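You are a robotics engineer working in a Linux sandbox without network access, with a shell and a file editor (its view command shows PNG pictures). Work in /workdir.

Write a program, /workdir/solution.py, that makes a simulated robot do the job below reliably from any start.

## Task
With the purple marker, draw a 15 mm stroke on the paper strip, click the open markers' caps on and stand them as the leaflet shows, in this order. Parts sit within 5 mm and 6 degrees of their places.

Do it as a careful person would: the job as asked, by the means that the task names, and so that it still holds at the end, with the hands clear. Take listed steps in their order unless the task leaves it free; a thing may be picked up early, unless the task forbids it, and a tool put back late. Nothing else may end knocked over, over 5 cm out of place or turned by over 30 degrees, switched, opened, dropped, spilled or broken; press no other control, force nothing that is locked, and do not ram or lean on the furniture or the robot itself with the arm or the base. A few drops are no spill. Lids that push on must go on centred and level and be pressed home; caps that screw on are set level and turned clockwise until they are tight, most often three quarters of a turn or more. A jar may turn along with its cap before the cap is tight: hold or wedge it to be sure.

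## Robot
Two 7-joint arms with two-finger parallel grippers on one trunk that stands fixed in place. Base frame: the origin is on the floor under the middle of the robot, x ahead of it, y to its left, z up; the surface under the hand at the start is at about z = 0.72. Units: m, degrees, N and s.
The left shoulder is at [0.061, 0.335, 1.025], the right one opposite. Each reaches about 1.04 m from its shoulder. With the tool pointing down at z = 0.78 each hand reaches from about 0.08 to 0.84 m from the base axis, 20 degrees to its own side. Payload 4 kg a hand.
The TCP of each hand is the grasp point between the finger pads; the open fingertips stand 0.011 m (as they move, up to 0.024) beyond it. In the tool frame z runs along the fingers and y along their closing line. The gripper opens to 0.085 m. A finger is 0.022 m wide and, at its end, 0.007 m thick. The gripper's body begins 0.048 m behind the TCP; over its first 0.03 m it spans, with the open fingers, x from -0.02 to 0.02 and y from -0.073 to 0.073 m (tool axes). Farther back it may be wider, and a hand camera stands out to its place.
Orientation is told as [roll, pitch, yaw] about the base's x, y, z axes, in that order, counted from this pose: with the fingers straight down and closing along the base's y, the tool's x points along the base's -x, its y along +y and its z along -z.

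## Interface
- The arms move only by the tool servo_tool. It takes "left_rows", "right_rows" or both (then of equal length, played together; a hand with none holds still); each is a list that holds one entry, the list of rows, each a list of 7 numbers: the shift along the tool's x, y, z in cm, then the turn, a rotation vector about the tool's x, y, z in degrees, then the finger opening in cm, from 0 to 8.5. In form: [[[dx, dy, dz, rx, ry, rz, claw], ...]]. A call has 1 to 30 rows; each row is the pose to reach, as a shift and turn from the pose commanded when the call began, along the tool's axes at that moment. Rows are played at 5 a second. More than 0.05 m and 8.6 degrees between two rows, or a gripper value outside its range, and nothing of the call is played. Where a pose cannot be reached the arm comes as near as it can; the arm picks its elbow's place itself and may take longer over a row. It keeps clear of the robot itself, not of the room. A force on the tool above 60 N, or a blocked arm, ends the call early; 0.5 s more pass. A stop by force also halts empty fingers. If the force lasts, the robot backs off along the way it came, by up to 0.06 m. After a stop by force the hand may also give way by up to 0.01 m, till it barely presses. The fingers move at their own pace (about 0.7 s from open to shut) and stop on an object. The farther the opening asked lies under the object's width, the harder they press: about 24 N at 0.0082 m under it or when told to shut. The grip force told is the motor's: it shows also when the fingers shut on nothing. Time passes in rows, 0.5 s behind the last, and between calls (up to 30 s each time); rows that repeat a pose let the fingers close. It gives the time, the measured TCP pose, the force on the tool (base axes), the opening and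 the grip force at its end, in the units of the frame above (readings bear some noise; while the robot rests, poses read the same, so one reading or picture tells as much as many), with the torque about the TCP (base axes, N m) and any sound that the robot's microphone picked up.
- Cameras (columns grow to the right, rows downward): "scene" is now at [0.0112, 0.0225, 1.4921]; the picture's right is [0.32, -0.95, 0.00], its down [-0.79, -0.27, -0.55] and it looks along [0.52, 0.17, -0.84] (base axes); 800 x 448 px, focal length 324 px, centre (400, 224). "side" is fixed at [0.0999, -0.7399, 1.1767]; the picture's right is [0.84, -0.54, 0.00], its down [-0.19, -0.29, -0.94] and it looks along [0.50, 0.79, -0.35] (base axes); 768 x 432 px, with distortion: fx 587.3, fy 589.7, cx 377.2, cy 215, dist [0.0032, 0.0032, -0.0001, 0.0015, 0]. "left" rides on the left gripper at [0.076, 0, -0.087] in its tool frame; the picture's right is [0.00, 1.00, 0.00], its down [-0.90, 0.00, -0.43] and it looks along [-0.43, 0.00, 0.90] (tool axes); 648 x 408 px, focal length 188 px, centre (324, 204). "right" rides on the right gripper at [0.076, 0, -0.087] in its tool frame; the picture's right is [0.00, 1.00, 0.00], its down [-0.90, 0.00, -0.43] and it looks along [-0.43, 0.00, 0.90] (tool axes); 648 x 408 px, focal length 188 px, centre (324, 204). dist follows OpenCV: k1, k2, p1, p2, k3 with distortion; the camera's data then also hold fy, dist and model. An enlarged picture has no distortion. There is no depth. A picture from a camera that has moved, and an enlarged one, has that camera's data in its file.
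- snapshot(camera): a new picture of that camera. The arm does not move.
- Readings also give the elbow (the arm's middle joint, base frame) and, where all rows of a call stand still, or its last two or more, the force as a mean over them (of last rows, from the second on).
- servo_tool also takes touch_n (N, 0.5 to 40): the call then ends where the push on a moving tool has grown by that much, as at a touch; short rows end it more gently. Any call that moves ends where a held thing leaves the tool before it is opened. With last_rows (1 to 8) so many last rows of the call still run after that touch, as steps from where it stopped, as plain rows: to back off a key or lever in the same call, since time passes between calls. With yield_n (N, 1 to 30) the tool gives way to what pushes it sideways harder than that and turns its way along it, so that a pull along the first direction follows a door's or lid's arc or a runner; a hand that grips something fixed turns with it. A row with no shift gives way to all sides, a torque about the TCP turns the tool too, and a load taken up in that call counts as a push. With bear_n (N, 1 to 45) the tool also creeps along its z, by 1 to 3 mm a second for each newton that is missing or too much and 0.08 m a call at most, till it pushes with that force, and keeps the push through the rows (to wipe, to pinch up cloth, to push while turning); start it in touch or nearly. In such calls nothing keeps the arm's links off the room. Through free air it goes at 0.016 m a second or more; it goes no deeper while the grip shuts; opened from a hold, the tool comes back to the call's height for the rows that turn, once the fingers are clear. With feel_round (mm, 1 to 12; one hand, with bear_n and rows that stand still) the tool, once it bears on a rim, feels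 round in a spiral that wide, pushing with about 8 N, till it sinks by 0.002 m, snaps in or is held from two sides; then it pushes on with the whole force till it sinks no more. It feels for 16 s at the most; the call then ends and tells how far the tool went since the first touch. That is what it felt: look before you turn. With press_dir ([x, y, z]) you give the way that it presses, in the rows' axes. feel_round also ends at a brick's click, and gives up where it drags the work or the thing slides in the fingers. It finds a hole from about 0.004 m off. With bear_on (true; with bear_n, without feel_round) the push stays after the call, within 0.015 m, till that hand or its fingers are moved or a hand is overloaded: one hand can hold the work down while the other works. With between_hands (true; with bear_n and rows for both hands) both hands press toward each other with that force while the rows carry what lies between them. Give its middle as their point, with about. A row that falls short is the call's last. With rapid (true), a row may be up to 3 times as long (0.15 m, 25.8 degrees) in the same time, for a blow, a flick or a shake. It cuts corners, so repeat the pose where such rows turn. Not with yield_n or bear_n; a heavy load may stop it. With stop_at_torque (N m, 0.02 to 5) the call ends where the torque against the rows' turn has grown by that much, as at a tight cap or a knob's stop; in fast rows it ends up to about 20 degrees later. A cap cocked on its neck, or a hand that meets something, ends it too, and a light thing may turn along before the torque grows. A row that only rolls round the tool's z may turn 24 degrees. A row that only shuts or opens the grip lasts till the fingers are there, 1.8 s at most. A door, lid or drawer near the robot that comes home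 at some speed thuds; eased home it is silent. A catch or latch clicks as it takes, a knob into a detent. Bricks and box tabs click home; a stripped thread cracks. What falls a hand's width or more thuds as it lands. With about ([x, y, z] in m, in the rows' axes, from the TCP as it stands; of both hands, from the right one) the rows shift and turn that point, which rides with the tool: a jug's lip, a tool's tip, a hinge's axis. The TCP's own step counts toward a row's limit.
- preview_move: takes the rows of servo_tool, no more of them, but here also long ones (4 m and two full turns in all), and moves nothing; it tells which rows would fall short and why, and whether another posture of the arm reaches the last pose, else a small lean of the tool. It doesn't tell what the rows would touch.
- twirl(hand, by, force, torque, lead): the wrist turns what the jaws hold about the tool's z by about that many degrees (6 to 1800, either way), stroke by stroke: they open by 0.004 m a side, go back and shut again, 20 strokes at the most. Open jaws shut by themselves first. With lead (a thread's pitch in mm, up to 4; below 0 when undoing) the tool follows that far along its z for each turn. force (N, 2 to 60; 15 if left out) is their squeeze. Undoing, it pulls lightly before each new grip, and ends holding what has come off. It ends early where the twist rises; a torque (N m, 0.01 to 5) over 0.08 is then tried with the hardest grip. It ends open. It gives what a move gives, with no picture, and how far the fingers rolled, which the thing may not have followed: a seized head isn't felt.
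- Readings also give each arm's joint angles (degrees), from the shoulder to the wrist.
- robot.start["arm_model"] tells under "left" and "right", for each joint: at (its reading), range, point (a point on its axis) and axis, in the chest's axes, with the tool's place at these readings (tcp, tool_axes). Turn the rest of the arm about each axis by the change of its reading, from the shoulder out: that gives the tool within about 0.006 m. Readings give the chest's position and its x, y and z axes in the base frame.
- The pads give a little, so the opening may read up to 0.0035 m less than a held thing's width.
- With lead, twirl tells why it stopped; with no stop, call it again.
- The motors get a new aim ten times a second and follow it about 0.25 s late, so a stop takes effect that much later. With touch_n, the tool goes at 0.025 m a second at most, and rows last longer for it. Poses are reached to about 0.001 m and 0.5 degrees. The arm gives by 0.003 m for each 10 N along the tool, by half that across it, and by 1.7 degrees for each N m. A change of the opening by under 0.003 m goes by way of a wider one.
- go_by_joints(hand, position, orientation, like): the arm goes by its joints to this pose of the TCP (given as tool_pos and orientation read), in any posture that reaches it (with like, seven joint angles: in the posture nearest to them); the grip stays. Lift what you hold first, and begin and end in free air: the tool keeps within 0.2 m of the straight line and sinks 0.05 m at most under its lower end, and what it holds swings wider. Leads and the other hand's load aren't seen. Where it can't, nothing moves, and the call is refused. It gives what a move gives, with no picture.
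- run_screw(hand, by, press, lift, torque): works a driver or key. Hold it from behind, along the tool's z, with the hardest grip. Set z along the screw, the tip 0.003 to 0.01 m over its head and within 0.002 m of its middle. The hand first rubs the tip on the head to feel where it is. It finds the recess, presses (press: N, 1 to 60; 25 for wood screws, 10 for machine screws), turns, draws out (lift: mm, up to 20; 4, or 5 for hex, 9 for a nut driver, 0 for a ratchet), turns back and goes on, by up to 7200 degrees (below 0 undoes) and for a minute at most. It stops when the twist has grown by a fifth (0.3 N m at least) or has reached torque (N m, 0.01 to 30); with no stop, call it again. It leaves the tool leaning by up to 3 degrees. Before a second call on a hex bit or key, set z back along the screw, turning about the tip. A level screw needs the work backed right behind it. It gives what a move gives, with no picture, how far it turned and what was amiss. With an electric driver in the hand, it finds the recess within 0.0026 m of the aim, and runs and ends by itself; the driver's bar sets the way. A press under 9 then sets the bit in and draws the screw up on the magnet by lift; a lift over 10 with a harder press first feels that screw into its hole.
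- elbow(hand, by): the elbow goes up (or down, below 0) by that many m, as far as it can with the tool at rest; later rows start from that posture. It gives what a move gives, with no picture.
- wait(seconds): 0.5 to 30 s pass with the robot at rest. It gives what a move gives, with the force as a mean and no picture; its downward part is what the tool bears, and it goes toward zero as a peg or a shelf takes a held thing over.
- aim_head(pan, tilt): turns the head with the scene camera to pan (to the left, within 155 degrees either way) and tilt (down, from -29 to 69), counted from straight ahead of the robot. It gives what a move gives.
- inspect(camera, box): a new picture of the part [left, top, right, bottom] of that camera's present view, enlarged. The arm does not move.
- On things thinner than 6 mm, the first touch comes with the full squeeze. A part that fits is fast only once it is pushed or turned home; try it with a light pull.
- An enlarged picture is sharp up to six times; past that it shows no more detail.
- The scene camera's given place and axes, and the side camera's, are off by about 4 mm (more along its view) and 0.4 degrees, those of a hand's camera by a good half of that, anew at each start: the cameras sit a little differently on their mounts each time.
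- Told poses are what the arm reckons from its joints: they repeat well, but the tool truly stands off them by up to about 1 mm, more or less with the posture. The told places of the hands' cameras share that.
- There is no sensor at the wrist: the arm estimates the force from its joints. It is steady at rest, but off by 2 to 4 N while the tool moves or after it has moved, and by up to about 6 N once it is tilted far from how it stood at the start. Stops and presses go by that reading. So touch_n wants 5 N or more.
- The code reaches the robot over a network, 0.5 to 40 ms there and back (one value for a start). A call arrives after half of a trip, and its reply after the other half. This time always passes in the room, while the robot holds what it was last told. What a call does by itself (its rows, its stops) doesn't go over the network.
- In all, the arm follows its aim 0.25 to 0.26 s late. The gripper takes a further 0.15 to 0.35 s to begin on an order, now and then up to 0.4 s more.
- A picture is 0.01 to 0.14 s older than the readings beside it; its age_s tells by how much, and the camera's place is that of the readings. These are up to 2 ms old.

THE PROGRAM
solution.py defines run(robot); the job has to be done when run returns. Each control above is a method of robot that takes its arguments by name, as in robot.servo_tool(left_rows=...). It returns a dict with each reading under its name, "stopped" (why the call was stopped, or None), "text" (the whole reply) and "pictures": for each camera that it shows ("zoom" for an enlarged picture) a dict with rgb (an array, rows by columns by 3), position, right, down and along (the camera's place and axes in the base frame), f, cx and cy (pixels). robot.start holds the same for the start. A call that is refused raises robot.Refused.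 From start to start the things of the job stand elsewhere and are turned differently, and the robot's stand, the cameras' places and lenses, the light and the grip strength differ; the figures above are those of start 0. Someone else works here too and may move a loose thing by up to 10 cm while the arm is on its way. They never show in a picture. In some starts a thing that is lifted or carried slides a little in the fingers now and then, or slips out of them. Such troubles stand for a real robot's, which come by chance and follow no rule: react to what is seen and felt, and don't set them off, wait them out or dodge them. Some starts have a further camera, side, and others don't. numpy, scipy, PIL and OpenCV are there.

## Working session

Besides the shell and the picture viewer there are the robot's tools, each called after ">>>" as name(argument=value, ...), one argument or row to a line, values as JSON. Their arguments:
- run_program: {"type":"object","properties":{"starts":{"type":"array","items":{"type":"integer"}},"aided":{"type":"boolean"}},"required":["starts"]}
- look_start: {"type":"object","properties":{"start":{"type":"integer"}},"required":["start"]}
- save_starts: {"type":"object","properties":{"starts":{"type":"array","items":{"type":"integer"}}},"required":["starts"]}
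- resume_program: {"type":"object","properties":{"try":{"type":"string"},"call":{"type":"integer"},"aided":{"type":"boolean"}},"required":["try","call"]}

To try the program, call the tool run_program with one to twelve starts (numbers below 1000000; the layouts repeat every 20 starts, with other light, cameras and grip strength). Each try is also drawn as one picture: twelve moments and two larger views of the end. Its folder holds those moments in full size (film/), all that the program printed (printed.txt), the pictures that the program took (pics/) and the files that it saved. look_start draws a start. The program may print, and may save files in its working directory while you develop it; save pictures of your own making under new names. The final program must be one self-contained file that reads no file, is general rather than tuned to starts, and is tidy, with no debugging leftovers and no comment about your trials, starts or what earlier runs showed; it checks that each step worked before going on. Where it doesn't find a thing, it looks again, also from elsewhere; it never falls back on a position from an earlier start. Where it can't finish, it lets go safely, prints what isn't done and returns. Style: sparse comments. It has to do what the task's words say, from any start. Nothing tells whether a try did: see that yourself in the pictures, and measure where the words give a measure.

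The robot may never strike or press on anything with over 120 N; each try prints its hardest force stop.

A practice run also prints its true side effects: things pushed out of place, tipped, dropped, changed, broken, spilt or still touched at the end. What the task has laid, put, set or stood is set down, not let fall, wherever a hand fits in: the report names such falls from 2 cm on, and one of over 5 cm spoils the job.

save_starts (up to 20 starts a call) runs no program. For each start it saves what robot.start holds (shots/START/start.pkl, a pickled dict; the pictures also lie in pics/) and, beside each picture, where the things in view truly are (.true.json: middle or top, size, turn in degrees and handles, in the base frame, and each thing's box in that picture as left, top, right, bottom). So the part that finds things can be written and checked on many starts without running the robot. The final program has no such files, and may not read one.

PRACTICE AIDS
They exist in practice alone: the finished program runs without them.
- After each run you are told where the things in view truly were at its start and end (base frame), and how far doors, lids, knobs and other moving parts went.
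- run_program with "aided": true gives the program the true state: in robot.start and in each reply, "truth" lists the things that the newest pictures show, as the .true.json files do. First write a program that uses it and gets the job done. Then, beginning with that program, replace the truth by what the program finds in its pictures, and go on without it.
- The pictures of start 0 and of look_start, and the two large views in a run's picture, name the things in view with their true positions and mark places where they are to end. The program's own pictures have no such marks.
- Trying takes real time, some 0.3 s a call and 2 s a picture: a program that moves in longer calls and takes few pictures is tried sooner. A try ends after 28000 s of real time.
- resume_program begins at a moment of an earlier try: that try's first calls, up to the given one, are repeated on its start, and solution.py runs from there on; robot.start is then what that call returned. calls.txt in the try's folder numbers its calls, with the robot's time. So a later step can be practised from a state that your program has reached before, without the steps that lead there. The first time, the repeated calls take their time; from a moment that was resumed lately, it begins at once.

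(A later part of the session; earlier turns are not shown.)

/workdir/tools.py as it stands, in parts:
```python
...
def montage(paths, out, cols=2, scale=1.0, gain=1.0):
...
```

```bash
cd /workdir; cat src/f_arm.py
```

```text
HIGH = TABLE + 0.3


class Arm:
    """One arm with its hand camera.

    tcp and axes are the pose that it has been told; grip is the pose of its load in the tool's frame;
    lost_at is where a part may lie that it has lost or missed; source is how its last part was taken.
    """

    def __init__(self, robot, name, yaw, rest, shoulder, posture):
        self.robot, self.name, self.posture = robot, name, posture
        self.rest, self.shoulder = np.array(rest), np.array(shoulder)
        self.ahead, self.lean = heading(yaw), facing(yaw, -20)
        self.mount, self.white = np.zeros(3), np.ones(3)
        self.tcp, self.axes, self.claw = np.zeros(3), np.eye(3), 0.085
        self.grip = self.lost_at = self.source = None
        self.read(robot.start)

    def read(self, reply):
        self.reply, self.gap = reply, reply[self.name + '_finger_gap']
        tcp = np.array(reply[self.name + '_tool_pos'])
        axes = Rotation.from_euler('xyz', reply[self.name + '_orientation'], degrees=True).as_matrix() @ TOOL_DOWN
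        off = max(np.linalg.norm(tcp - self.tcp), 0.13 * np.abs(axes - self.axes).max())
        self.arrived = not reply.get('stopped') and off < 0.01
        if not self.arrived or off > 0.004:
            self.tcp, self.axes = tcp, axes
        if self.grip is not None and not self.holding():
            self.grip, self.lost_at = None, tcp
            raise Setback(f'the {self.name} hand lost its load')

    def command(self, control, goal, **arguments):
        try:
            reply = control(**arguments)
        except self.robot.Refused as refusal:
            raise Setback(f'a move of the {self.name} arm was refused: {refusal}')
        self.tcp, self.axes = goal
        self.read(reply)

    def sense(self):
        self.read(self.robot.wait(seconds=0.5))

    def holding(self):
        return self.claw == 0 and 0.0135 < self.gap < 0.018

    def crosswise(self):
        return self.grip is not None and self.grip.axis[0] > 0.8

    def held(self):
        return in_room(self.grip, self.tcp, self.axes)

    def pose_for(self, along, point, axes, axis=UP):
        """The tool pose near axes that lines the held thing up with axis and puts one of its points there."""
        axes = swing(axes @ self.grip.axis, axis) @ axes
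        return point - axes @ (self.grip.foot + along * self.grip.axis), axes

    def reaches(self, tcp, axes):
        """Whether the arm can travel to this pose."""
        return np.linalg.norm(at_height(tcp, HIGH) - 0.28 * axes[:, 2] - self.shoulder) < 0.71

    def follow(self, stops, step=0.04, hold=0, **options):
        """Go straight through stops, each a TCP with tool axes; False if the last one is not reached."""
        poses, tcp, axes = [], self.tcp, self.axes
        for to, to_axes in stops:
            turn = Rotation.from_matrix(axes.T @ to_axes).as_rotvec()
            count = int(max(np.linalg.norm(to - tcp) / step, np.linalg.norm(turn) / 0.14)) + 1
            poses += [(tcp + k * (to - tcp), axes @ Rotation.from_rotvec(k * turn).as_matrix()) for k in np.arange(1, count + 1) / count]
            tcp, axes = to, to_axes
        poses += poses[-1:] * hold
        for first in range(0, len(poses), 30):
            part = poses[first:first + 30]
            rows = [[*(100 * self.axes.T @ (tcp - self.tcp)).tolist(),
                     *Rotation.from_matrix(self.axes.T @ axes).as_rotvec(degrees=True).tolist(), 100 * self.claw] for tcp, axes in part]
            self.command(self.robot.servo_tool, part[-1], **options, **{self.name + '_rows': [rows]})
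            if not self.arrived:
                note(self.name, 'not arrived', self.tcp - part[-1][0], self.reply[self.name + '_joint angles'] if not self.reply['stopped'] else '')  #DEV
                return False
        return True

    def insist(self):
        if not self.arrived:
            raise Setback(f'the {self.name} arm did not get there: {self.reply.get("stopped") or "out of reach"}')

    def go(self, *stops, **options):
        self.follow(stops, **options)
        self.insist()

    def go_by_joints(self, tcp, axes):
        orientation = Rotation.from_matrix(axes @ TOOL_DOWN).as_euler('xyz', degrees=True).tolist()
        self.command(self.robot.go_by_joints, (tcp, axes), hand=self.name, position=tcp.tolist(), orientation=orientation, like=self.posture)

    def travel(self, tcp, axes):
        """Up, across and down; across by the joints where the wrist cannot turn the short way."""
        above = at_height(tcp, max(self.tcp[2], tcp[2], HIGH))
        if not self.follow([(at_height(self.tcp, above[2]), self.axes), (above, axes)]) and not self.reply.get('stopped'):
            self.go_by_joints(above, axes)
        self.insist()
        if above[2] > tcp[2] + 0.001:
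            self.go((tcp, axes))

    def park(self):
        """Out of the other arm's way; a load only goes sideways, so that it stays over the table."""
        self.travel(self.rest if self.grip is None else np.append(min(self.tcp[0], 0.62), self.rest[1:]), self.lean)
        note(self.name, 'joints', self.reply[self.name + '_joint angles'])  #DEV
        if np.abs(np.subtract(self.reply[self.name + '_joint angles'], self.posture)).max() > 100:
            with suppress(Setback):
                self.go_by_joints(self.tcp, self.axes)

    def jaws(self, claw):
        self.claw, self.grip = claw, None
        self.follow([(self.tcp, self.axes)], hold=2)

    def take(self, thing):
        """Shut the fingers on a thing whose pose is known."""
        opening = self.claw
        self.jaws(0)
        note(self.name, 'gap', self.gap)  #DEV
        if not self.holding():
            self.lost_at = self.tcp
            self.jaws(opening)
            raise Setback(f'the {self.name} fingers missed')
        self.lost_at = None
        self.grip = Pose((thing.foot - self.tcp) @ self.axes * [1, 0, 1], unit(thing.axis @ self.axes * [1, 0, 1]))

    def withdraw(self):
        """Leave the load to the other hand."""
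        self.jaws(0.04)
        self.go((self.tcp - 0.08 * self.axes[:, 2], self.axes))
        self.park()

    def put_back(self):
        thing, axes = self.source
        tcp, axes = self.pose_for(0, thing.foot, axes, thing.axis)
        self.travel(tcp + 0.06 * UP, axes)
        self.follow([(tcp, axes)], step=0.004, touch_n=6)
        self.jaws(0.024)
        self.park()

    def look(self, points, margin):
        """A picture, enlarged around points."""
        seen = ((np.reshape(points, (-1, 3)) - self.tcp) @ self.axes - CAMERA_AT) @ CAMERA_AXES
        whole, depth = self.robot.start['pictures'][self.name], np.maximum(seen[:, 2:], 0.03)
        size = np.array(whole['rgb'].shape[1::-1])
        low = (size / 2 + whole['f'] * (seen[:, :2] - margin) / depth).min(0)
        high = (size / 2 + whole['f'] * (seen[:, :2] + margin) / depth).max(0)
        half = size / 2 * np.clip(((high - low) / size).max(), 1 / 5, 1)
        middle = np.clip((low + high) / 2, half, size - half)
        reply = self.robot.inspect(camera=self.name, box=[int(v) for v in (*(middle - half), *(middle + half))])
        view = View(reply['pictures']['zoom'], self.mount, self.white)
        self.tcp, self.axes = view.tcp, view.tool
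        return view

    def survey(self, spot, radius):
        if self.grip is None:
            self.claw = 0.028
        self.travel(at_height(spot - 0.11 * self.ahead, HIGH), self.lean)
        return self.look(at_height(spot, TABLE + 0.03), radius)

    def prepare(self):
        """Take a posture that reaches the whole job, then calibrate the camera on its own pads and on the table."""
        self.go_by_joints(self.rest + [0.08, 0, 0.04], facing(0))
        self.claw, self.mount, tries = 0.085, np.zeros(3), []
        for ahead in (0.2, 0.15, 0.25):
            self.travel(self.rest + [ahead, 0, 0], facing(0, -40))
            tries.append(fit_mount(self.look(self.tcp + np.outer([-0.05, 0.05], self.axes[:, 1]), 0.012), self.claw))
            note(self.name, 'mount', *tries[-1])  #DEV
            if tries[-1][1] > 0.55:
                break
        self.mount = max(tries, key=lambda pair: pair[1])[0]
        self.white = self.survey(self.rest + 0.11 * self.ahead, 0.18).white_of_table()
        note(self.name, 'white', self.white.tolist(), 'mount', self.mount.tolist())  #DEV
```

```bash
cd /workdir; cat src/g_job.py
```

```text
MEETING = np.array([0.55, 0.07, TABLE + 0.3])
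OFFERING, FACING_IT = facing(65, -90), facing(-70, -90)
# Where each kind of thing is looked for first, and the radius of a close look.
REGIONS = {'stand': ((0.58, 0.1), 0.14), 'paper': ((0.65, 0), 0.18), 'marker': ((0.54, -0.22), 0.11), 'cap': ((0.54, 0.38), 0.09)}
STROKE, INK_WIDTH = 0.015, 0.0018


def apart(these, those):
    """The least distance between two sets of points, seen from above."""
    return np.linalg.norm(these[:, None, :2] - those[:, :2], axis=-1).min()


def square(centre, size):
    return [centre + [x * size, y * size, 0] for x, y in ((0, 0), (1, 1), (1, -1), (-1, 1), (-1, -1))]


class Job:
    def __init__(self, robot):
        self.left = Arm(robot, 'left', -25, (0.44, 0.38, HIGH), (0.061, 0.335, 1.025), [0, 30, 0, 70, 0, 80, 0])
        self.right = Arm(robot, 'right', 0, (0.44, -0.28, HIGH), (0.061, -0.335, 1.025), [20, 30, 10, 70, 0, 80, 0])
        self.places, self.mislaid, self.tried = {}, {}, []
        self.stand = Stand()
        self.open = list(PAINT)
        self.drawn = False

    def seek(self, arm, kind, finder, name):
        """Where a thing is now: look where its kind was last seen, then more widely, then from elsewhere."""
        def look(spot, size):
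            view = arm.survey(spot, size)
            found = finder(view, spot, 1.3 * size)
            if found:
                self.places[kind] = np.mean([place[:3] for place in found.values()], 0)
            return view, found

        region, radius = REGIONS[kind]
        region = at_height(region, TABLE)
        views = [(self.places[kind], radius), (self.places[kind], 0.2)] if kind in self.places else []
        for spot, size in views + [(spot, 0.2) for spot in square(region, 0.11)]:
            view, found = look(spot, size)
            if found:
                closer = self.places[kind]
                if name in found and np.linalg.norm(found[name][:2] - closer[:2]) > 1.2 * radius:
                    closer = found[name][:3]
                if size > radius or np.linalg.norm((closer - spot)[:2]) > 0.04:
                    view, found = look(closer, radius)
            if name in found:
                return view, found[name]
        if arm.lost_at is None:
            arm.lost_at = region
        raise Setback(f'the {kind} is not to be seen')

    def seek_stand(self):
        return self.seek(self.left, 'stand', self.stand.find, 'stand')

    def read_dots(self):
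        view, place = self.seek_stand()
        dots = placed(place, DOTS)
        colours = view.colours(dots, view.pixels(0.001, dots))
        holes = named(list(range(len(DOTS))), colours, DOT_PAINT, 0.8)
        note('dots', holes, [round(float(unlike(colours[k], DOT_PAINT[n])), 2) for n, k in holes.items()])  #DEV
        self.left.park()
        if len(holes) < len(PAINT):
            raise Setback('the dots on the stand are not clear')
        self.stand.holes = holes

    def take_lying(self, arm, part, name, place):
        """Take a part that lies on its side, with the camera toward its upper end."""
        shape, arm.claw = part.shape, 0.021
        for _ in range(2):
            way = heading(place[3])
            hover, axes = place[:3] - 0.008 * way + 0.062 * UP, facing(place[3])
            arm.travel(at_height(hover, STAND_TOP + STANDING + 0.035), axes)
            arm.go((hover, axes), touch_n=15)
            view = arm.look(place[:3] + np.outer([-0.53, 0.53], shape.length * way), 0.012)
            place, score = fit_either_way(view, shape, place, [4, 4, 5, 2])
            if heading(place[3]) @ way > 0:
                break
        colour = paint_of(view, part, place)
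        note(name, part.name, 'close', place, score, likest(colour, part.paints), unlike(colour, part.paints[name]))  #DEV
        if score < 0.45 or heading(place[3]) @ way < 0 or likest(colour, {other: part.paints[other] for other in (name, *self.open)}) != name:
            raise Setback(f'the {name} {part.name} is not where it was')
        thing, axes = lying(place, shape.length), facing(place[3])
        tcp = at_height(thing.foot + part.held_at * thing.axis, max(place[2] + 0.015, TABLE + 0.0255))
        arm.go((tcp + 0.03 * UP, axes))
        if not arm.follow([(tcp, axes)], step=0.005, touch_n=10):
            if arm.tcp[2] > tcp[2] + 0.012:
                raise Setback(f'something is in the way of the {name} {part.name}')
            arm.go((arm.tcp + 0.001 * UP, arm.axes))
            thing.foot[2] = max(thing.foot[2], arm.tcp[2] - 0.017)
        arm.take(thing)
        arm.source = thing, axes

    def take_upright(self, name, foot, below=0):
        """Take an upright cap with the left hand; below is how much marker it has under its mouth."""
        arm = self.left
        arm.claw = 0.028
        reach = 0.024 * UP - arm.lean @ PADS
        arm.travel(foot + reach + 0.05 * UP, arm.lean)
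        foot, clearness, _ = fit_cap(arm.look(foot + CAP.length * UP, 0.04), foot, name)
        note(name, 'cap close', foot, clearness)  #DEV
        if clearness < 0.27:
            raise Setback(f'the {name} cap is not where it was')
        arm.go((foot + reach + 0.035 * UP, arm.lean))
        arm.go((foot + reach, arm.lean), step=0.01, touch_n=10)
        arm.take(Pose(foot - below * UP, UP))
        arm.source = arm.held(), arm.lean

    def recover(self, arm, part, name):
        """Look round where the hand lost or missed a part, and pick it up if it lies there."""
        if arm.lost_at is None:
            return False
        steps = sorted(itertools.product((0, 0.16, -0.16), repeat=2), key=np.linalg.norm)
        for spot in at_height(arm.lost_at, TABLE) + np.pad(steps, [(0, 0), (0, 1)]):
            if spot[0] > 0.36 and abs(spot[1] - arm.rest[1]) < 0.45 and arm.reaches(spot, arm.lean):
                try:
                    place = find_fallen(arm.survey(spot, 0.09 + part.shape.length / 2), spot, 0.14, part, name)
                    if place is not None and arm.reaches(place, TOOL_DOWN):
                        self.take_lying(arm, part, name, place)
                        return True
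                except Setback as setback:
                    print(f'{setback}; looking on')
                    note('SETBACK (recover)', setback)  #DEV
        return False

    def take_marker(self, name):
        arm = self.right
        if arm.grip is None:
            if not self.recover(arm, OPEN_MARKER, name):
                _, place = self.seek(arm, 'marker', partial(find_markers, names=self.open), name)
                self.take_lying(arm, OPEN_MARKER, name, place)
            arm.park()

    def take_cap(self, name):
        arm = self.left
        if arm.grip is None:
            if not self.recover(arm, LOOSE_CAP, name):
                _, foot = self.seek(arm, 'cap', partial(find_caps, names=self.open, avoid=self.tried), name)
                self.tried.append(foot)
                self.take_upright(name, foot)
            arm.go((arm.tcp + 0.03 * UP, arm.axes), step=0.01)
            arm.park()

    def take_capped(self, name):
        """Pick up a capped marker that has slipped; it may lie, or have landed on its foot."""
        left, right = self.left, self.right
        spot = left.lost_at = right.lost_at = next(spot for spot in (left.lost_at, right.lost_at, MEETING) if spot is not None)
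        for arm, part in ((right, CAPPED_MARKER._replace(held_at=OPEN_MARKER.held_at)), (left, CAPPED_MARKER)):
            (left if arm is right else right).park()
            if self.recover(arm, part, name):
                return arm.park()
        found = find_caps(left.survey(spot, 0.15), spot, 0.12, [name], TABLE + 0.004 + BARREL)
        if name not in found:
            raise Setback(f'the capped {name} marker is not to be seen')
        self.take_upright(name, found[name], BARREL)

    def plan_stroke(self):
        """The stroke's middle and direction, the marker's lean, and a spot to hold the strip unless the stand pins it."""
        left, right = self.left, self.right
        _, place = self.seek_stand()
        view, paper = self.seek(left, 'paper', find_paper, 'paper')
        stand = placed(place, lines(CORNERS, np.roll(CORNERS, 1, 0), 12)).reshape(-1, 3)
        patch = np.array([(x, y, 0) for x in np.linspace(-1, 1, 9) for y in (-1, 0, 1)])

        def bare(spot, size):
            return paper_likeness(view, placed(np.append(spot, paper[3]), patch * [size, 0.01, 0])).min() > 0.3

        spots = placed(paper, np.array([[(x, y, 0) for x in np.arange(-0.13, 0.131, 0.01)] for y in (0.02, 0.005, -0.01, -0.022)]))
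        holds = [spot for spot in np.vstack(spots) if bare(spot, 0.008) and apart(spot[None], stand) > 0.042 and left.reaches(spot, left.lean)]
        options = []
        for middle, lean in itertools.product([spot for spot in np.vstack(spots[:2]) if bare(spot, 0.025)], (-85, -100, -115, -130)):
            hand = middle + np.outer(np.linspace(-0.07, 0.16, 24), heading(lean))
            room = apart(hand[:15], stand)
            if room > 0.025 and right.reaches(middle - 0.04 * heading(lean), facing(lean, 45)):
                free = [spot for spot in holds if spot[0] < middle[0] and apart(np.linspace(spot, middle), stand) > 0.02
                        and apart(hand, spot + np.outer([-0.09, -0.04, 0, 0.05], left.ahead)) > 0.1]
                hold = min(free, key=lambda spot: np.linalg.norm(spot - middle), default=None)
                span = 0.5 if hold is None else np.linalg.norm(hold - middle)
                merit = min(room, 0.04) - 0.1 * span + 0.3 * (middle - paper[:3]) @ heading(paper[3] + 90) - 1e-4 * abs(lean + 100)
                options.append((merit, middle, lean, hold))
        if not options:
            raise Setback('no free place on the paper')
        _, middle, lean, hold = max(options, key=lambda option: option[0])
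        way = heading(paper[3])
        note('stroke', middle, lean, 'hold', hold, len(options), len(holds))  #DEV
        # The stroke leads away from what holds the strip, so that the strip stays taut.
        return middle, way * np.sign((middle - (place[:3] if hold is None else hold)) @ way), facing(lean, 45), hold

    def hold_paper(self, spot):
        arm = self.left
        arm.claw = 0
        tcp = spot - arm.lean @ FINGERTIPS
        arm.travel(tcp + 0.04 * UP, arm.lean)
        arm.follow([(tcp + 0.006 * UP, arm.lean)], step=0.005, touch_n=8)
        arm.follow([(arm.tcp, arm.axes)], hold=8, bear_n=7, bear_on=True, press_dir=(-UP @ arm.axes).tolist())
        note('hold', np.array(arm.reply['left_tool_pos']) - tcp, arm.reply['left_contact_force'])  #DEV
        if arm.reply['left_tool_pos'][2] > tcp[2] + 0.012:
            raise Setback('the fingertips are not on the paper')

    def stroke(self):
        arm = self.right
        middle, way, axes, hold = self.plan_stroke()
        if hold is None:
            self.left.park()
        else:
            self.hold_paper(hold)

        def nib_at(point):
            return arm.pose_for(MARKER.length, point, axes, axes[:, 0])

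        start, travel = middle - STROKE / 2 * way, STROKE + 0.001
        arm.travel(*nib_at(start + 0.09 * UP))
        arm.go(nib_at(start + 0.035 * UP), step=0.01, touch_n=8)
        if paper_likeness(arm.look(middle, 0.03), middle + np.outer(np.linspace(-0.015, 0.015, 7), way)).mean() < 0.5:
            raise Setback('the paper is not where it was')
        for press in (0.0006, 0.001, 0.002, 0.003):
            if arm.follow([nib_at(start + 0.012 * UP)], step=0.003, touch_n=6) and arm.follow([nib_at(start - 0.012 * UP)], step=0.001, touch_n=5):
                raise Setback('the nib does not meet the paper')
            down = arm.tcp - press * UP
            end = down + travel * way
            note('touch', arm.tcp - nib_at(start)[0], arm.reply['right_contact_force'], arm.reply['left_contact_force'])  #DEV
            arm.go(*[(tcp, arm.axes) for tcp in (down, end, end, end + 0.011 * UP)], nib_at(start + 0.035 * UP), step=0.006)
            length = inked(arm.look(middle, 0.03), middle, way) - INK_WIDTH
            note('drawn', press, length)  #DEV
            if length > STROKE - 0.0005:
                return
            if length > 0.7 * STROKE:
                travel += min(STROKE + 0.0005 - length, 0.002)
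        raise Setback('the stroke is too short')

    def draw(self):
        if not self.drawn:
            self.take_marker('purple')
            self.stroke()
            self.drawn = True
        self.right.park()
        self.left.park()

    def offer(self):
        self.right.travel(*self.right.pose_for(MARKER.length, MEETING, OFFERING))

    def left_axes(self):
        """The left hand meets the right one level if its load lies across the fingers."""
        return FACING_IT if self.left.crosswise() else self.left.lean

    def line_up(self):
        """Bring cap and nib together and measure both grips with both cameras."""
        left, right, axes = self.left, self.right, self.left_axes()
        ahead = np.cross(UP, axes[:, 1])
        waiting = MEETING + 0.02 * UP - 0.015 * ahead
        self.offer()
        left.travel(*left.pose_for(0, waiting, axes))
        for _ in range(4):
            above = left.look([waiting + 0.036 * UP, MEETING - 0.04 * UP], 0.012)
            beside = right.look([waiting + 0.02 * UP - 0.007 * ahead, MEETING - 0.13 * UP], 0.012)
            right.grip, marker_score = fit_grip(right.grip, [0.002, 0.0015, 0.0004, 1.5], [6, 3, 0, 9], MARKER, beside, MARKER_TOP, above)
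            left.grip, cap_score = fit_grip(left.grip, [0.002, 0.0015, 0.0004, 3], [5, 4, 0, 5], CAP, above, CAP_MOUTH, beside)
            note('meet', right.grip, marker_score, left.grip, cap_score)  #DEV
            if min(marker_score, cap_score) < 0.33:
                raise Setback('cap or marker do not show in the fingers')
            offer, wait = right.pose_for(MARKER.length, MEETING, OFFERING), left.pose_for(0, waiting, axes)
            if max(np.linalg.norm(offer[0] - right.tcp), np.linalg.norm(wait[0] - left.tcp)) < 0.003:
                break
            left.go((left.tcp + 0.015 * UP, left.axes))
            right.go(offer)
            left.go(wait)

    def cap(self, name):
        """Push the cap on till it snaps; both hands then hold the marker."""
        left = self.left
        self.take_cap(name)
        self.take_marker(name)
        self.line_up()
        marker, axes = self.right.held(), self.left_axes()
        nib = marker.foot + MARKER.length * marker.axis
        left.go(left.pose_for(0, nib + 0.008 * marker.axis, axes, marker.axis), hold=1)
        left.follow([left.pose_for(0, nib - 0.038 * marker.axis, axes, marker.axis)], step=0.005, touch_n=14)
        note('click', left.held().foot - nib, left.reply.get('heard'), left.reply['left_contact_force'])  #DEV
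        if 'snap' not in str(left.reply.get('heard')):
            left.go((left.tcp + (0.02 + (nib - left.held().foot) @ marker.axis) * marker.axis, left.axes), step=0.005)
            raise Setback(f'the {name} cap did not click on')
        self.open.remove(name)
        left.grip = Pose(left.grip.foot - BARREL * left.grip.axis, left.grip.axis)

    def pass_to_right(self):
        """The right hand takes over the capped marker by its barrel."""
        left, right = self.left, self.right
        if right.grip is None:
            left.travel(*left.pose_for(MARKER.length, MEETING, self.left_axes()))
            marker, right.claw = left.held(), 0.04
            tcp = marker.foot + OPEN_MARKER.held_at * marker.axis - OFFERING @ PADS
            right.travel(tcp - 0.08 * OFFERING[:, 2], OFFERING)
            right.go((tcp, OFFERING), step=0.01, touch_n=10)
            right.take(marker)
        left.withdraw()

    def hang(self, name):
        """Get the capped marker to hang from the left hand alone, along its fingers."""
        left, right = self.left, self.right
        if left.grip is None and right.grip is None:
            self.take_capped(name)
        if left.crosswise():
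            self.pass_to_right()
        if left.grip is None:
            self.offer()
            marker = right.held()
            self.take_upright(name, marker.foot + BARREL * marker.axis, BARREL)
        if right.grip is not None:
            right.withdraw()
            left.sense()

    def insert(self, name):
        """Lower the hanging marker into its hole, let go and see that it stands."""
        arm, stand = self.left, self.stand
        _, place = self.seek_stand()
        hole = stand.hole(place, name)
        arm.travel(*arm.pose_for(0, hole + (STANDING + 0.015) * UP, arm.lean))
        for _ in range(6):
            if not arm.follow([arm.pose_for(0, hole + 0.012 * UP, arm.lean)], step=0.01, touch_n=6):
                if arm.held().foot[2] > hole[2] + 0.03:
                    raise Setback('something is in the way of the hole')
                arm.go((arm.tcp + 0.015 * UP, arm.axes))
            view = arm.look([hole, hole + 0.15 * UP], 0.022)
            place, stand_score = stand.fit(view, place)
            arm.grip, score = fit_grip(arm.grip, [0.002, 0.0015, 0.0004, 0.6], [4, 2, 0, 12], HANGING, view)
            hole = stand.hole(place, name)
            off = arm.held().foot - hole
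            note(name, 'hole', place, stand_score, stand.agrees(view, place), arm.grip, score, 'off', off)  #DEV
            if 0 < stand_score < 0.4 or stand.agrees(view, place) < 0.3 or score < 0.33:
                raise Setback('the marker and its hole do not show')
            if np.linalg.norm(off[:2]) < 0.003:
                arm.go(arm.pose_for(0, hole + 0.006 * UP, arm.lean), hold=1, touch_n=10)
                arm.follow([arm.pose_for(0, hole - (HOLE_DEPTH - 0.003) * UP, arm.lean)], step=0.008, touch_n=6)
                depth = hole[2] - arm.held().foot[2]
                note('depth', depth, arm.reply['left_contact_force'])  #DEV
                if depth > HOLE_DEPTH - 0.01:
                    break
                arm.go((arm.tcp + (depth + 0.012) * UP, arm.axes), step=0.01)
        else:
            raise Setback(f'the {name} marker does not go into its hole')
        arm.jaws(0.026)
        arm.lost_at = hole
        arm.go((arm.tcp + 0.06 * UP, arm.axes), step=0.015)
        if not stand.has(arm.look(hole + STANDING * UP, 0.04), place, name):
            raise Setback(f'the {name} marker does not stand in its hole')

    def stands(self, name, place):
        arm, top = self.left, self.stand.hole(place, name) + STANDING * UP
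        arm.travel(top + 0.05 * UP - arm.lean @ PADS, arm.lean)
        return self.stand.has(arm.look(top, 0.04), place, name)

    def stand_up(self, name):
        if self.left.grip is not None or self.right.grip is not None or not self.stands(name, self.seek_stand()[1]):
            self.hang(name)
            self.insert(name)
        self.left.park()
        self.stand.stood.append(name)

    def review(self):
        _, place = self.seek_stand()
        self.stand.stood = [name for name in self.stand.stood if self.stands(name, place)]
        self.left.park()

    def regroup(self):
        """See what each hand still holds and take both out of the way; one may have to wait for the other."""
        for arm in (self.left, self.right, self.left):
            with suppress(Setback):
                arm.sense()
            with suppress(Setback):
                arm.follow([(arm.tcp + 0.05 * UP, arm.axes)])
                arm.park()

    def let_go(self, capped):
        """Set down what the hands hold where it came from."""
        for pass_over in (capped, capped, False):
            with suppress(Setback):
                if pass_over and self.left.grip is not None:
                    self.pass_to_right()
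                for arm in (self.left, self.right):
                    if arm.grip is not None:
                        arm.put_back()
            self.regroup()

    def persist(self, step, *names):
        """Try a step till it works, starting over from what the hands hold; if it never does, let go."""
        for _ in range(6):
            try:
                step(*names)
                return True
            except Setback as setback:
                print(f'{setback}; looking again')
                note('SETBACK', names, setback)  #DEV
                self.regroup()
        self.let_go(capped=step == self.stand_up)
        return False

    def finish(self, name):
        """Cap a marker and stand it; if that fails, remember where its parts were lost."""
        self.left.lost_at, self.right.lost_at = self.mislaid.get(name, (None, None))
        if name not in self.open or self.persist(self.cap, name):
            self.persist(self.stand_up, name)
        self.mislaid[name] = self.left.lost_at, self.right.lost_at

    def undone(self):
        return (['draw the stroke'] * (not self.drawn) + [f'cap the {name} marker' for name in self.open]
                + [f'stand the {name} marker' for name in PAINT if name not in self.stand.stood])


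def run(robot):
    robot = Counted(robot)  #DEV
    job = Job(robot)
    if all(job.persist(step) for step in (job.left.prepare, job.right.prepare, job.read_dots, job.draw)):
        # A second round finds more room among the parts that are left.
        for _ in range(2):
            if job.undone():
                for name in [name for name in PAINT if name not in job.stand.stood]:
                    job.finish(name)
                job.persist(job.review)
    print('Not done: ' + ', '.join(job.undone()) if job.undone() else 'All done.')
```

```bash
cd /workdir; cat faults.py mkf.py; cat p1.txt; cat rv.py; ls; ls runs tries 2>/dev/null | head -80
```

```text
# ---- dev only: fault injection ----
# fault = (kind, arm, event, n-th, rows later); events: 'take' (that arm's n-th grip), 'withdraw' (n-th withdraw of the right)
PLANS = __PLANS__
STATE = {'armed': [], 'count': {}, 'plan': []}
def event(key):
    n = STATE['count'][key] = STATE['count'].get(key, 0) + 1
    for f in STATE['plan']:
        if f[2] == key and f[3] == n: STATE['armed'].append(list(f)); note('ARMED', f)
_take, _withdraw, _follow, _seek = Arm.take, Arm.withdraw, Arm.follow, Job.seek
def take(self, thing): _take(self, thing); event('take' + self.name[0].upper())
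def withdraw(self): _withdraw(self); event('withdraw' + self.name[0].upper())
def follow(self, stops, step=0.04, hold=0, **options):
    for f in STATE['armed']:
        if f[1] == self.name and self.grip is not None and not self.claw:
            tcp, axes = self.tcp, self.axes
            for k, (to, to_axes) in enumerate(stops):
                d = np.linalg.norm(to - tcp)
                if d > f[4]:
                    t = f[4] / d; STATE['armed'].remove(f)
                    mid = (tcp + t * (to - tcp), axes @ Rotation.from_rotvec(t * Rotation.from_matrix(axes.T @ to_axes).as_rotvec()).as_matrix())
                    if f[0] == 'slide':
                        self.grip = slid(self.grip, np.array(f[5])); note('FAULT slide', f)
                        return _follow(self, stops, step, hold, **options)
                    _follow(self, [*stops[:k], mid], step)
                    if f[0] == 'dump':
                        x, y, z, yaw, dip = f[5]
                        self.travel(np.array([x, y, z]), facing(yaw, dip))
                    note('FAULT slip', f, self.tcp)
                    self.robot.servo_tool(**{self.name + '_rows': [[[0, 0, 0, 0, 0, 0, 3]] * 3]})
                    return _follow(self, [(self.tcp + 0.02 * UP, self.axes)], hold=2)
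                f[4] -= d; tcp, axes = to, to_axes
    return _follow(self, stops, step, hold, **options)
def seek(self, arm, kind, finder, name):
    view, place = _seek(self, arm, kind, finder, name); event(kind)
    for f in STATE['armed']:
        if f[0] == 'move' and f[2] == kind:
            STATE['armed'].remove(f); note('FAULT move', f)
            place = place.copy(); place[:2] += f[4]; self.places[kind][:2] += f[4]
    return view, place
Arm.take, Arm.withdraw, Arm.follow, Job.seek = take, withdraw, follow, seek
_insert = Job.insert
def insert(self, name):
    if ('block', name) in [f[:2] for f in STATE['plan']]: raise Setback('blocked (injected)')
    _insert(self, name)
Job.insert = insert
_line_up = Job.line_up
def line_up(self):
    if ('noclick', self.open[0]) in [f[:2] for f in STATE['plan']]: raise Setback('no click (injected)')
    _line_up(self)
Job.line_up = line_up

def run(robot):
    t = [x for x in robot.start['truth'] if 'stand' in x['name']]
    key = np.array(t[0]['centre'][:2])
    robot = Counted(robot)
    STATE['plan'], count = PLANS[min(PLANS, key=lambda k: np.linalg.norm(np.array(k) - key))]
    note('PLAN', key.tolist(), STATE['plan'])
    job = Job(robot)
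    job.drawn = count > 0
    names = list(PAINT)[:abs(count)]
    if all(job.persist(step) for step in (job.left.prepare, job.right.prepare, job.read_dots, job.draw)):
        for _ in range(2):
            if set(names) - set(job.stand.stood):
                for name in [name for name in names if name not in job.stand.stood]:
                    job.finish(name)
                job.persist(job.review)
    print(job.stand.stood)
# python3 mkf.py plans.txt -> solution.py with fault injection (run aided); plans.txt = {layout: ([faults], count)}
import json,sys,glob
P=eval(open(sys.argv[1]).read()); out={}
for k,v in P.items():
    for f in sorted(glob.glob(f'shots/{k}/pics/*true.json')):
        t=[x for x in json.load(open(f))['things'] if 'stand' in x['name']]
        if t: out[tuple(t[0]['centre'][:2])]=v; print(k,t[0]['centre'],t[0]['yaw']); break
open('solution.py','w').write(''.join(open(f).read() for f in sorted(glob.glob('src/*.py')))+open('faults.py').read().replace('__PLANS__',repr(out)))
{1: ([('dump','left','takeL',1,0.1,[0.48,0.18,0.775,-70,-60]),('dump','left','withdrawR',2,0.03,[0.47,0.22,0.84,-70,-60])],2),
 7: ([('dump','left','takeL',1,0.1,[0.5,0.05,0.775,-70,-60]),('dump','left','withdrawR',2,0.03,[0.5,0.05,0.84,-40,-60])],2),
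 4: ([('slip','left','withdrawR',1,0.03),('slip','left','takeL',3,0.45)],2),
 9: ([('slip','left','withdrawR',1,0.12),('slip','right','takeR',3,0.5)],2)}
# run viewer: Run('016_start113')(k, 'left') -> View of k-th zoom picture; CLI: python3 rv.py run cols scale k k k
from lib import *
from tools import *
from dd import show
import re,sys,time
class Run:
    def __init__(s,name):
        s.dir=sorted(glob.glob(f'runs/{name}*'))[-1] if not name.startswith('runs') else name; s.P=sorted(glob.glob(s.dir+'/pics/*zoom.png'),key=lambda p:int(p.split('/')[-1].split('_')[0]))
        s.log=open(s.dir+'/log.txt').read(); s.cal={m[0]:(eval(m[2]),eval(m[1])) for m in re.findall(r'(left|right) white (\[.*?\]) mount (\[.*?\])',s.log)}
    def __call__(s,k,arm='left'): return View(load(s.P[k]),*s.cal.get(arm,()))
if __name__=='__main__':
    r=Run(sys.argv[1]); montage([show(r(int(k)),None,1,k) for k in sys.argv[4:]],'tmp/a.png',int(sys.argv[2]),float(sys.argv[3]))
__pycache__
aided1.py
aided2.py
an1.py
base.py
body.py
build.sh
cal.py
d8.py
dd.py
dr.py
drawonly.py
drops.py
exp.py
faults.py
keep
lg.py
lib.py
mkf.py
p1.txt
pics
runs
rv.py
shots
show.py
solution.py
src
start0
t10.py
t11.py
t12.py
t13.py
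t14.py
t15.py
t16.py
t17.py
t18.py
t19.py
t2.py
t20.py
t21.py
t22.py
t23.py
t24.py
t25.py
t26.py
t27.py
t28.py
t29.py
t3.py
t30.py
t31.py
t32.py
t33.py
t34.py
t35.py
t36.py
t37.py
t38.py
t39.py
t4.py
t5.py
t6.py
t7.py
t8.py
t9.py
t_mount.py
t_ov.py
tmp
tools.py
vw.py
runs:
002_start0
003_start0
004_start0
005_start0
006_start0
007_start20
007_start21
007_start22
008_start10
008_start11
008_start13
008_start14
008_start16
008_start19
008_start3
008_start4
008_start6
008_start8
009_start14
010_start14
011_start14
012_start100
012_start101
012_start102
012_start103
012_start104
012_start105
012_start106
012_start107
013_start101
013_start103
014_start108
014_start109
014_start110
014_start111
014_start112
014_start113
014_start115
014_start116
014_start117
014_start118
014_start119
015_start113
016_start113
017_start106
017_start113
018_start200
018_start201
018_start202
018_start203
018_start204
018_start205
018_start206
018_start207
018_start208
018_start209
019_start201
019_start203
019_start204
019_start205
019_start206
019_start209
020_start204
020_start205
021_start210
021_start211
021_start212
021_start213
021_start214
021_start215
021_start216
021_start217
021_start218
021_start219
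022_start101
022_start103
022_start104
022_start105
022_start107
```

View /workdir/start0/pics/000_scene.png

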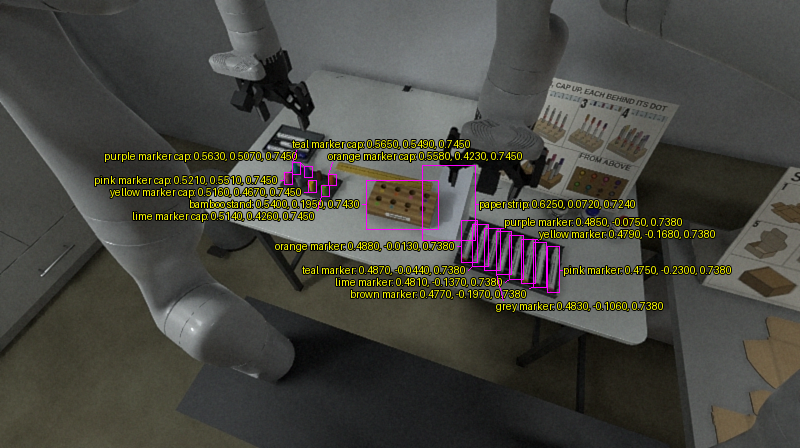

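```bash
cd /workdir; ls tmp | head -80; ls runs/002_start0 runs/002_start0/pics runs/003_start0/pics; cat tools.py dd.py; cat lg.py
```

```text
A.npy
A.pkl
a.png
b.png
c.png
cands.pkl
has.pkl
layouts.txt
m.png
m2.png
places.pkl
places2.pkl
side0.png
side1.png
side2.png
side3.png
runs/002_start0:
calls.txt
film
film.png
pics
printed.txt
solution.py

runs/002_start0/pics:
000_left.json
000_left.png
000_right.json
000_right.png
000_scene.json
000_scene.png
000_side.json
000_side.png
001_zoom.json
001_zoom.png
003_right.json
003_right.png
004_zoom.json
004_zoom.png
008_right.json
008_right.png
009_zoom.json
009_zoom.png
010_zoom.json
010_zoom.png
011_zoom.json
011_zoom.png
015_left.json
015_left.png
016_zoom.json
016_zoom.png
018_left.json
018_left.png
019_zoom.json
019_zoom.png
022_left.json
022_left.png
023_zoom.json
023_zoom.png
024_zoom.json
024_zoom.png
025_zoom.json
025_zoom.png

runs/003_start0/pics:
000_left.json
000_left.png
000_right.json
000_right.png
000_scene.json
000_scene.png
000_side.json
000_side.png
006_right.json
006_right.png
008_zoom.json
008_zoom.png
012_right.json
012_right.png
023_right.json
023_right.png
027_right.json
027_right.png
import cv2, numpy as np, json, glob
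def montage(paths, out, cols=2, scale=1.0, gain=1.0):
    ims=[]
    for p in paths:
        im=cv2.imread(p) if isinstance(p,str) else p
        im=np.clip(im.astype(float)*gain,0,255).astype(np.uint8)
        if scale!=1: im=cv2.resize(im,None,fx=scale,fy=scale,interpolation=cv2.INTER_CUBIC if scale>1 else cv2.INTER_AREA)
        if isinstance(p,str): cv2.putText(im,p[-40:],(5,15),0,0.45,(0,255,255),1)
        ims.append(im)
    h=max(i.shape[0] for i in ims); w=max(i.shape[1] for i in ims)
    rows=(len(ims)+cols-1)//cols
    M=np.zeros((rows*h,cols*w,3),np.uint8)
    for k,i in enumerate(ims):
        M[(k//cols)*h:(k//cols)*h+i.shape[0],(k%cols)*w:(k%cols)*w+i.shape[1]]=i
    cv2.imwrite(out,M)
def load(p):
    p=p[:-4] if p.endswith('.png') else p
    d=json.load(open(p+'.json')); d={k:(np.array(v) if isinstance(v,list) else v) for k,v in d.items()}; d['rgb']=np.ascontiguousarray(cv2.imread(p+'.png')[...,::-1]); return d
from lib import *
from tools import montage
import pickle,glob,time,os
np.set_printoptions(suppress=True,linewidth=200,precision=1)
RUNS=sorted(glob.glob('runs/01[34]_*'))
COL=['purple','yellow','orange','pink','lime','teal','brown','grey']
class Data:
    def __init__(s,run):
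        s.run=run; s.name=run.split('start')[-1]; s.D=pickle.load(open(run+'/data.pkl','rb'))
        f=run+'/mount.pkl'
        if not os.path.exists(f): pickle.dump({k:fit_mount(View(s.D[k+'_survey']),0.085)[0] for k in 'LR'},open(f,'wb'))
        s.mount=pickle.load(open(f,'rb')); s.white={}
        for k in 'LR':
            v=View(s.D[k+'_survey']); g=np.stack(np.meshgrid(np.arange(.5,.8,.01),np.arange(-.15,.15,.01)+v.tcp[1],[TABLE]),-1).reshape(-1,3)
            c=v.colours(g); b=c.sum(1); s.white[k]=np.exp(np.median(c[(b>np.percentile(b,50))&(b<np.percentile(b,90))],0))
    def __call__(s,key):
        k='R' if key.endswith(('R','_tray')) or key.startswith('R_') else 'L'
        v=View(s.D[key],s.mount[k],s.white[k]); v.truth=s.D[key]['truth']; v.gap=s.D[key]['gap']; return v
def show(v,runs=None,S=1,text=''):
    im=np.clip(v.rgb/np.percentile(v.rgb,97),0,1)**0.7*235; im=cv2.resize(im.astype(np.uint8)[...,::-1],None,fx=S,fy=S,interpolation=cv2.INTER_CUBIC).copy()
    for R in ([] if runs is None else runs if isinstance(runs,list) else [runs]):
        for r in v.project(R): cv2.polylines(im,[((r*S-0.5)*16).astype(np.int32)],False,(0,0,255),1,cv2.LINE_AA,4)
    cv2.putText(im,text,(5,15),0,0.5,(0,255,255),1); return im
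# summary of logs: python3 lg.py 021
import sys,glob,re
for d in sorted(glob.glob(f'runs/{sys.argv[1]}*')):
    L=open(d+'/log.txt').read()
    f=lambda p:[float(x) for x in re.findall(p,L)]
    mn=lambda x:round(min(x),2) if x else None
    print(d[-3:],'drawn',[round(x*1000,1) for x in f(r'drawn \S+ (\S+)')],'mount',[round(x,2) for x in f(r'mount \[.*?\] (\S+)\n')],'mclose',mn(f(r'marker close \[.*?\] (\S+)')),'cclose',mn(f(r'cap close \[.*?\] (\S+)')),
      'meet',mn(f(r'meet \(.*?\) (\S+)')),mn(f(r'meet \(.*?\) \S+ \(.*?\) (\S+)')),'hole',mn(f(r'hole \[.*?\] (\S+)')),mn(f(r'hole \[.*?\] \S+ (\S+)')),mn(f(r'hole \[.*?\] \S+ \S+ \(.*?\) (\S+)')),
      'depth',[int(x*1000) for x in f(r' depth (\S+)') if x<0.035],'stands',mn(f(r'stands \[.*?\] (\S+)')),'setbacks',L.count('SETBACK'))
```

```bash
cd /workdir; python3 -c "
from tools import *
montage(['runs/002_start0/pics/%s_zoom.png'%k for k in ('001','004','009','010')],'tmp/a.png',2,1.0,1.5)"; cat runs/026*876440*/calls.txt | head -20; ls runs | tail -30; tail -5 runs/026*876440*/calls.txt
```

```text
1 8.9 s go_by_joints
2 10.9 s servo_tool
3 11.8 s servo_tool
4 11.8 s inspect
5 15.1 s servo_tool
6 15.1 s inspect
7 22.7 s go_by_joints
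8 24.7 s servo_tool
9 25.6 s servo_tool
10 25.6 s inspect
11 28.4 s servo_tool
12 28.5 s inspect
13 31.2 s servo_tool
14 31.2 s inspect
15 34.2 s servo_tool
16 34.2 s inspect
17 38.2 s servo_tool
18 39.3 s servo_tool
19 39.3 s inspect
20 41.9 s servo_tool
022_start108
023_start50001
023_start50002
023_start50003
023_start50004
023_start50005
023_start50007
023_start50008
023_start50009
024_start1
024_start3
024_start4
024_start5
024_start7
024_start9
025_start1
025_start4
025_start7
025_start9
026_start386428
026_start394801
026_start529922
026_start670307
026_start754725
026_start876440
026_start910629
026_start914624
026_start964983
026_start98006
027_start98006
421 721.9 s inspect
422 723.5 s servo_tool
423 724.7 s servo_tool
424 724.7 s inspect
425 727.3 s servo_tool
```

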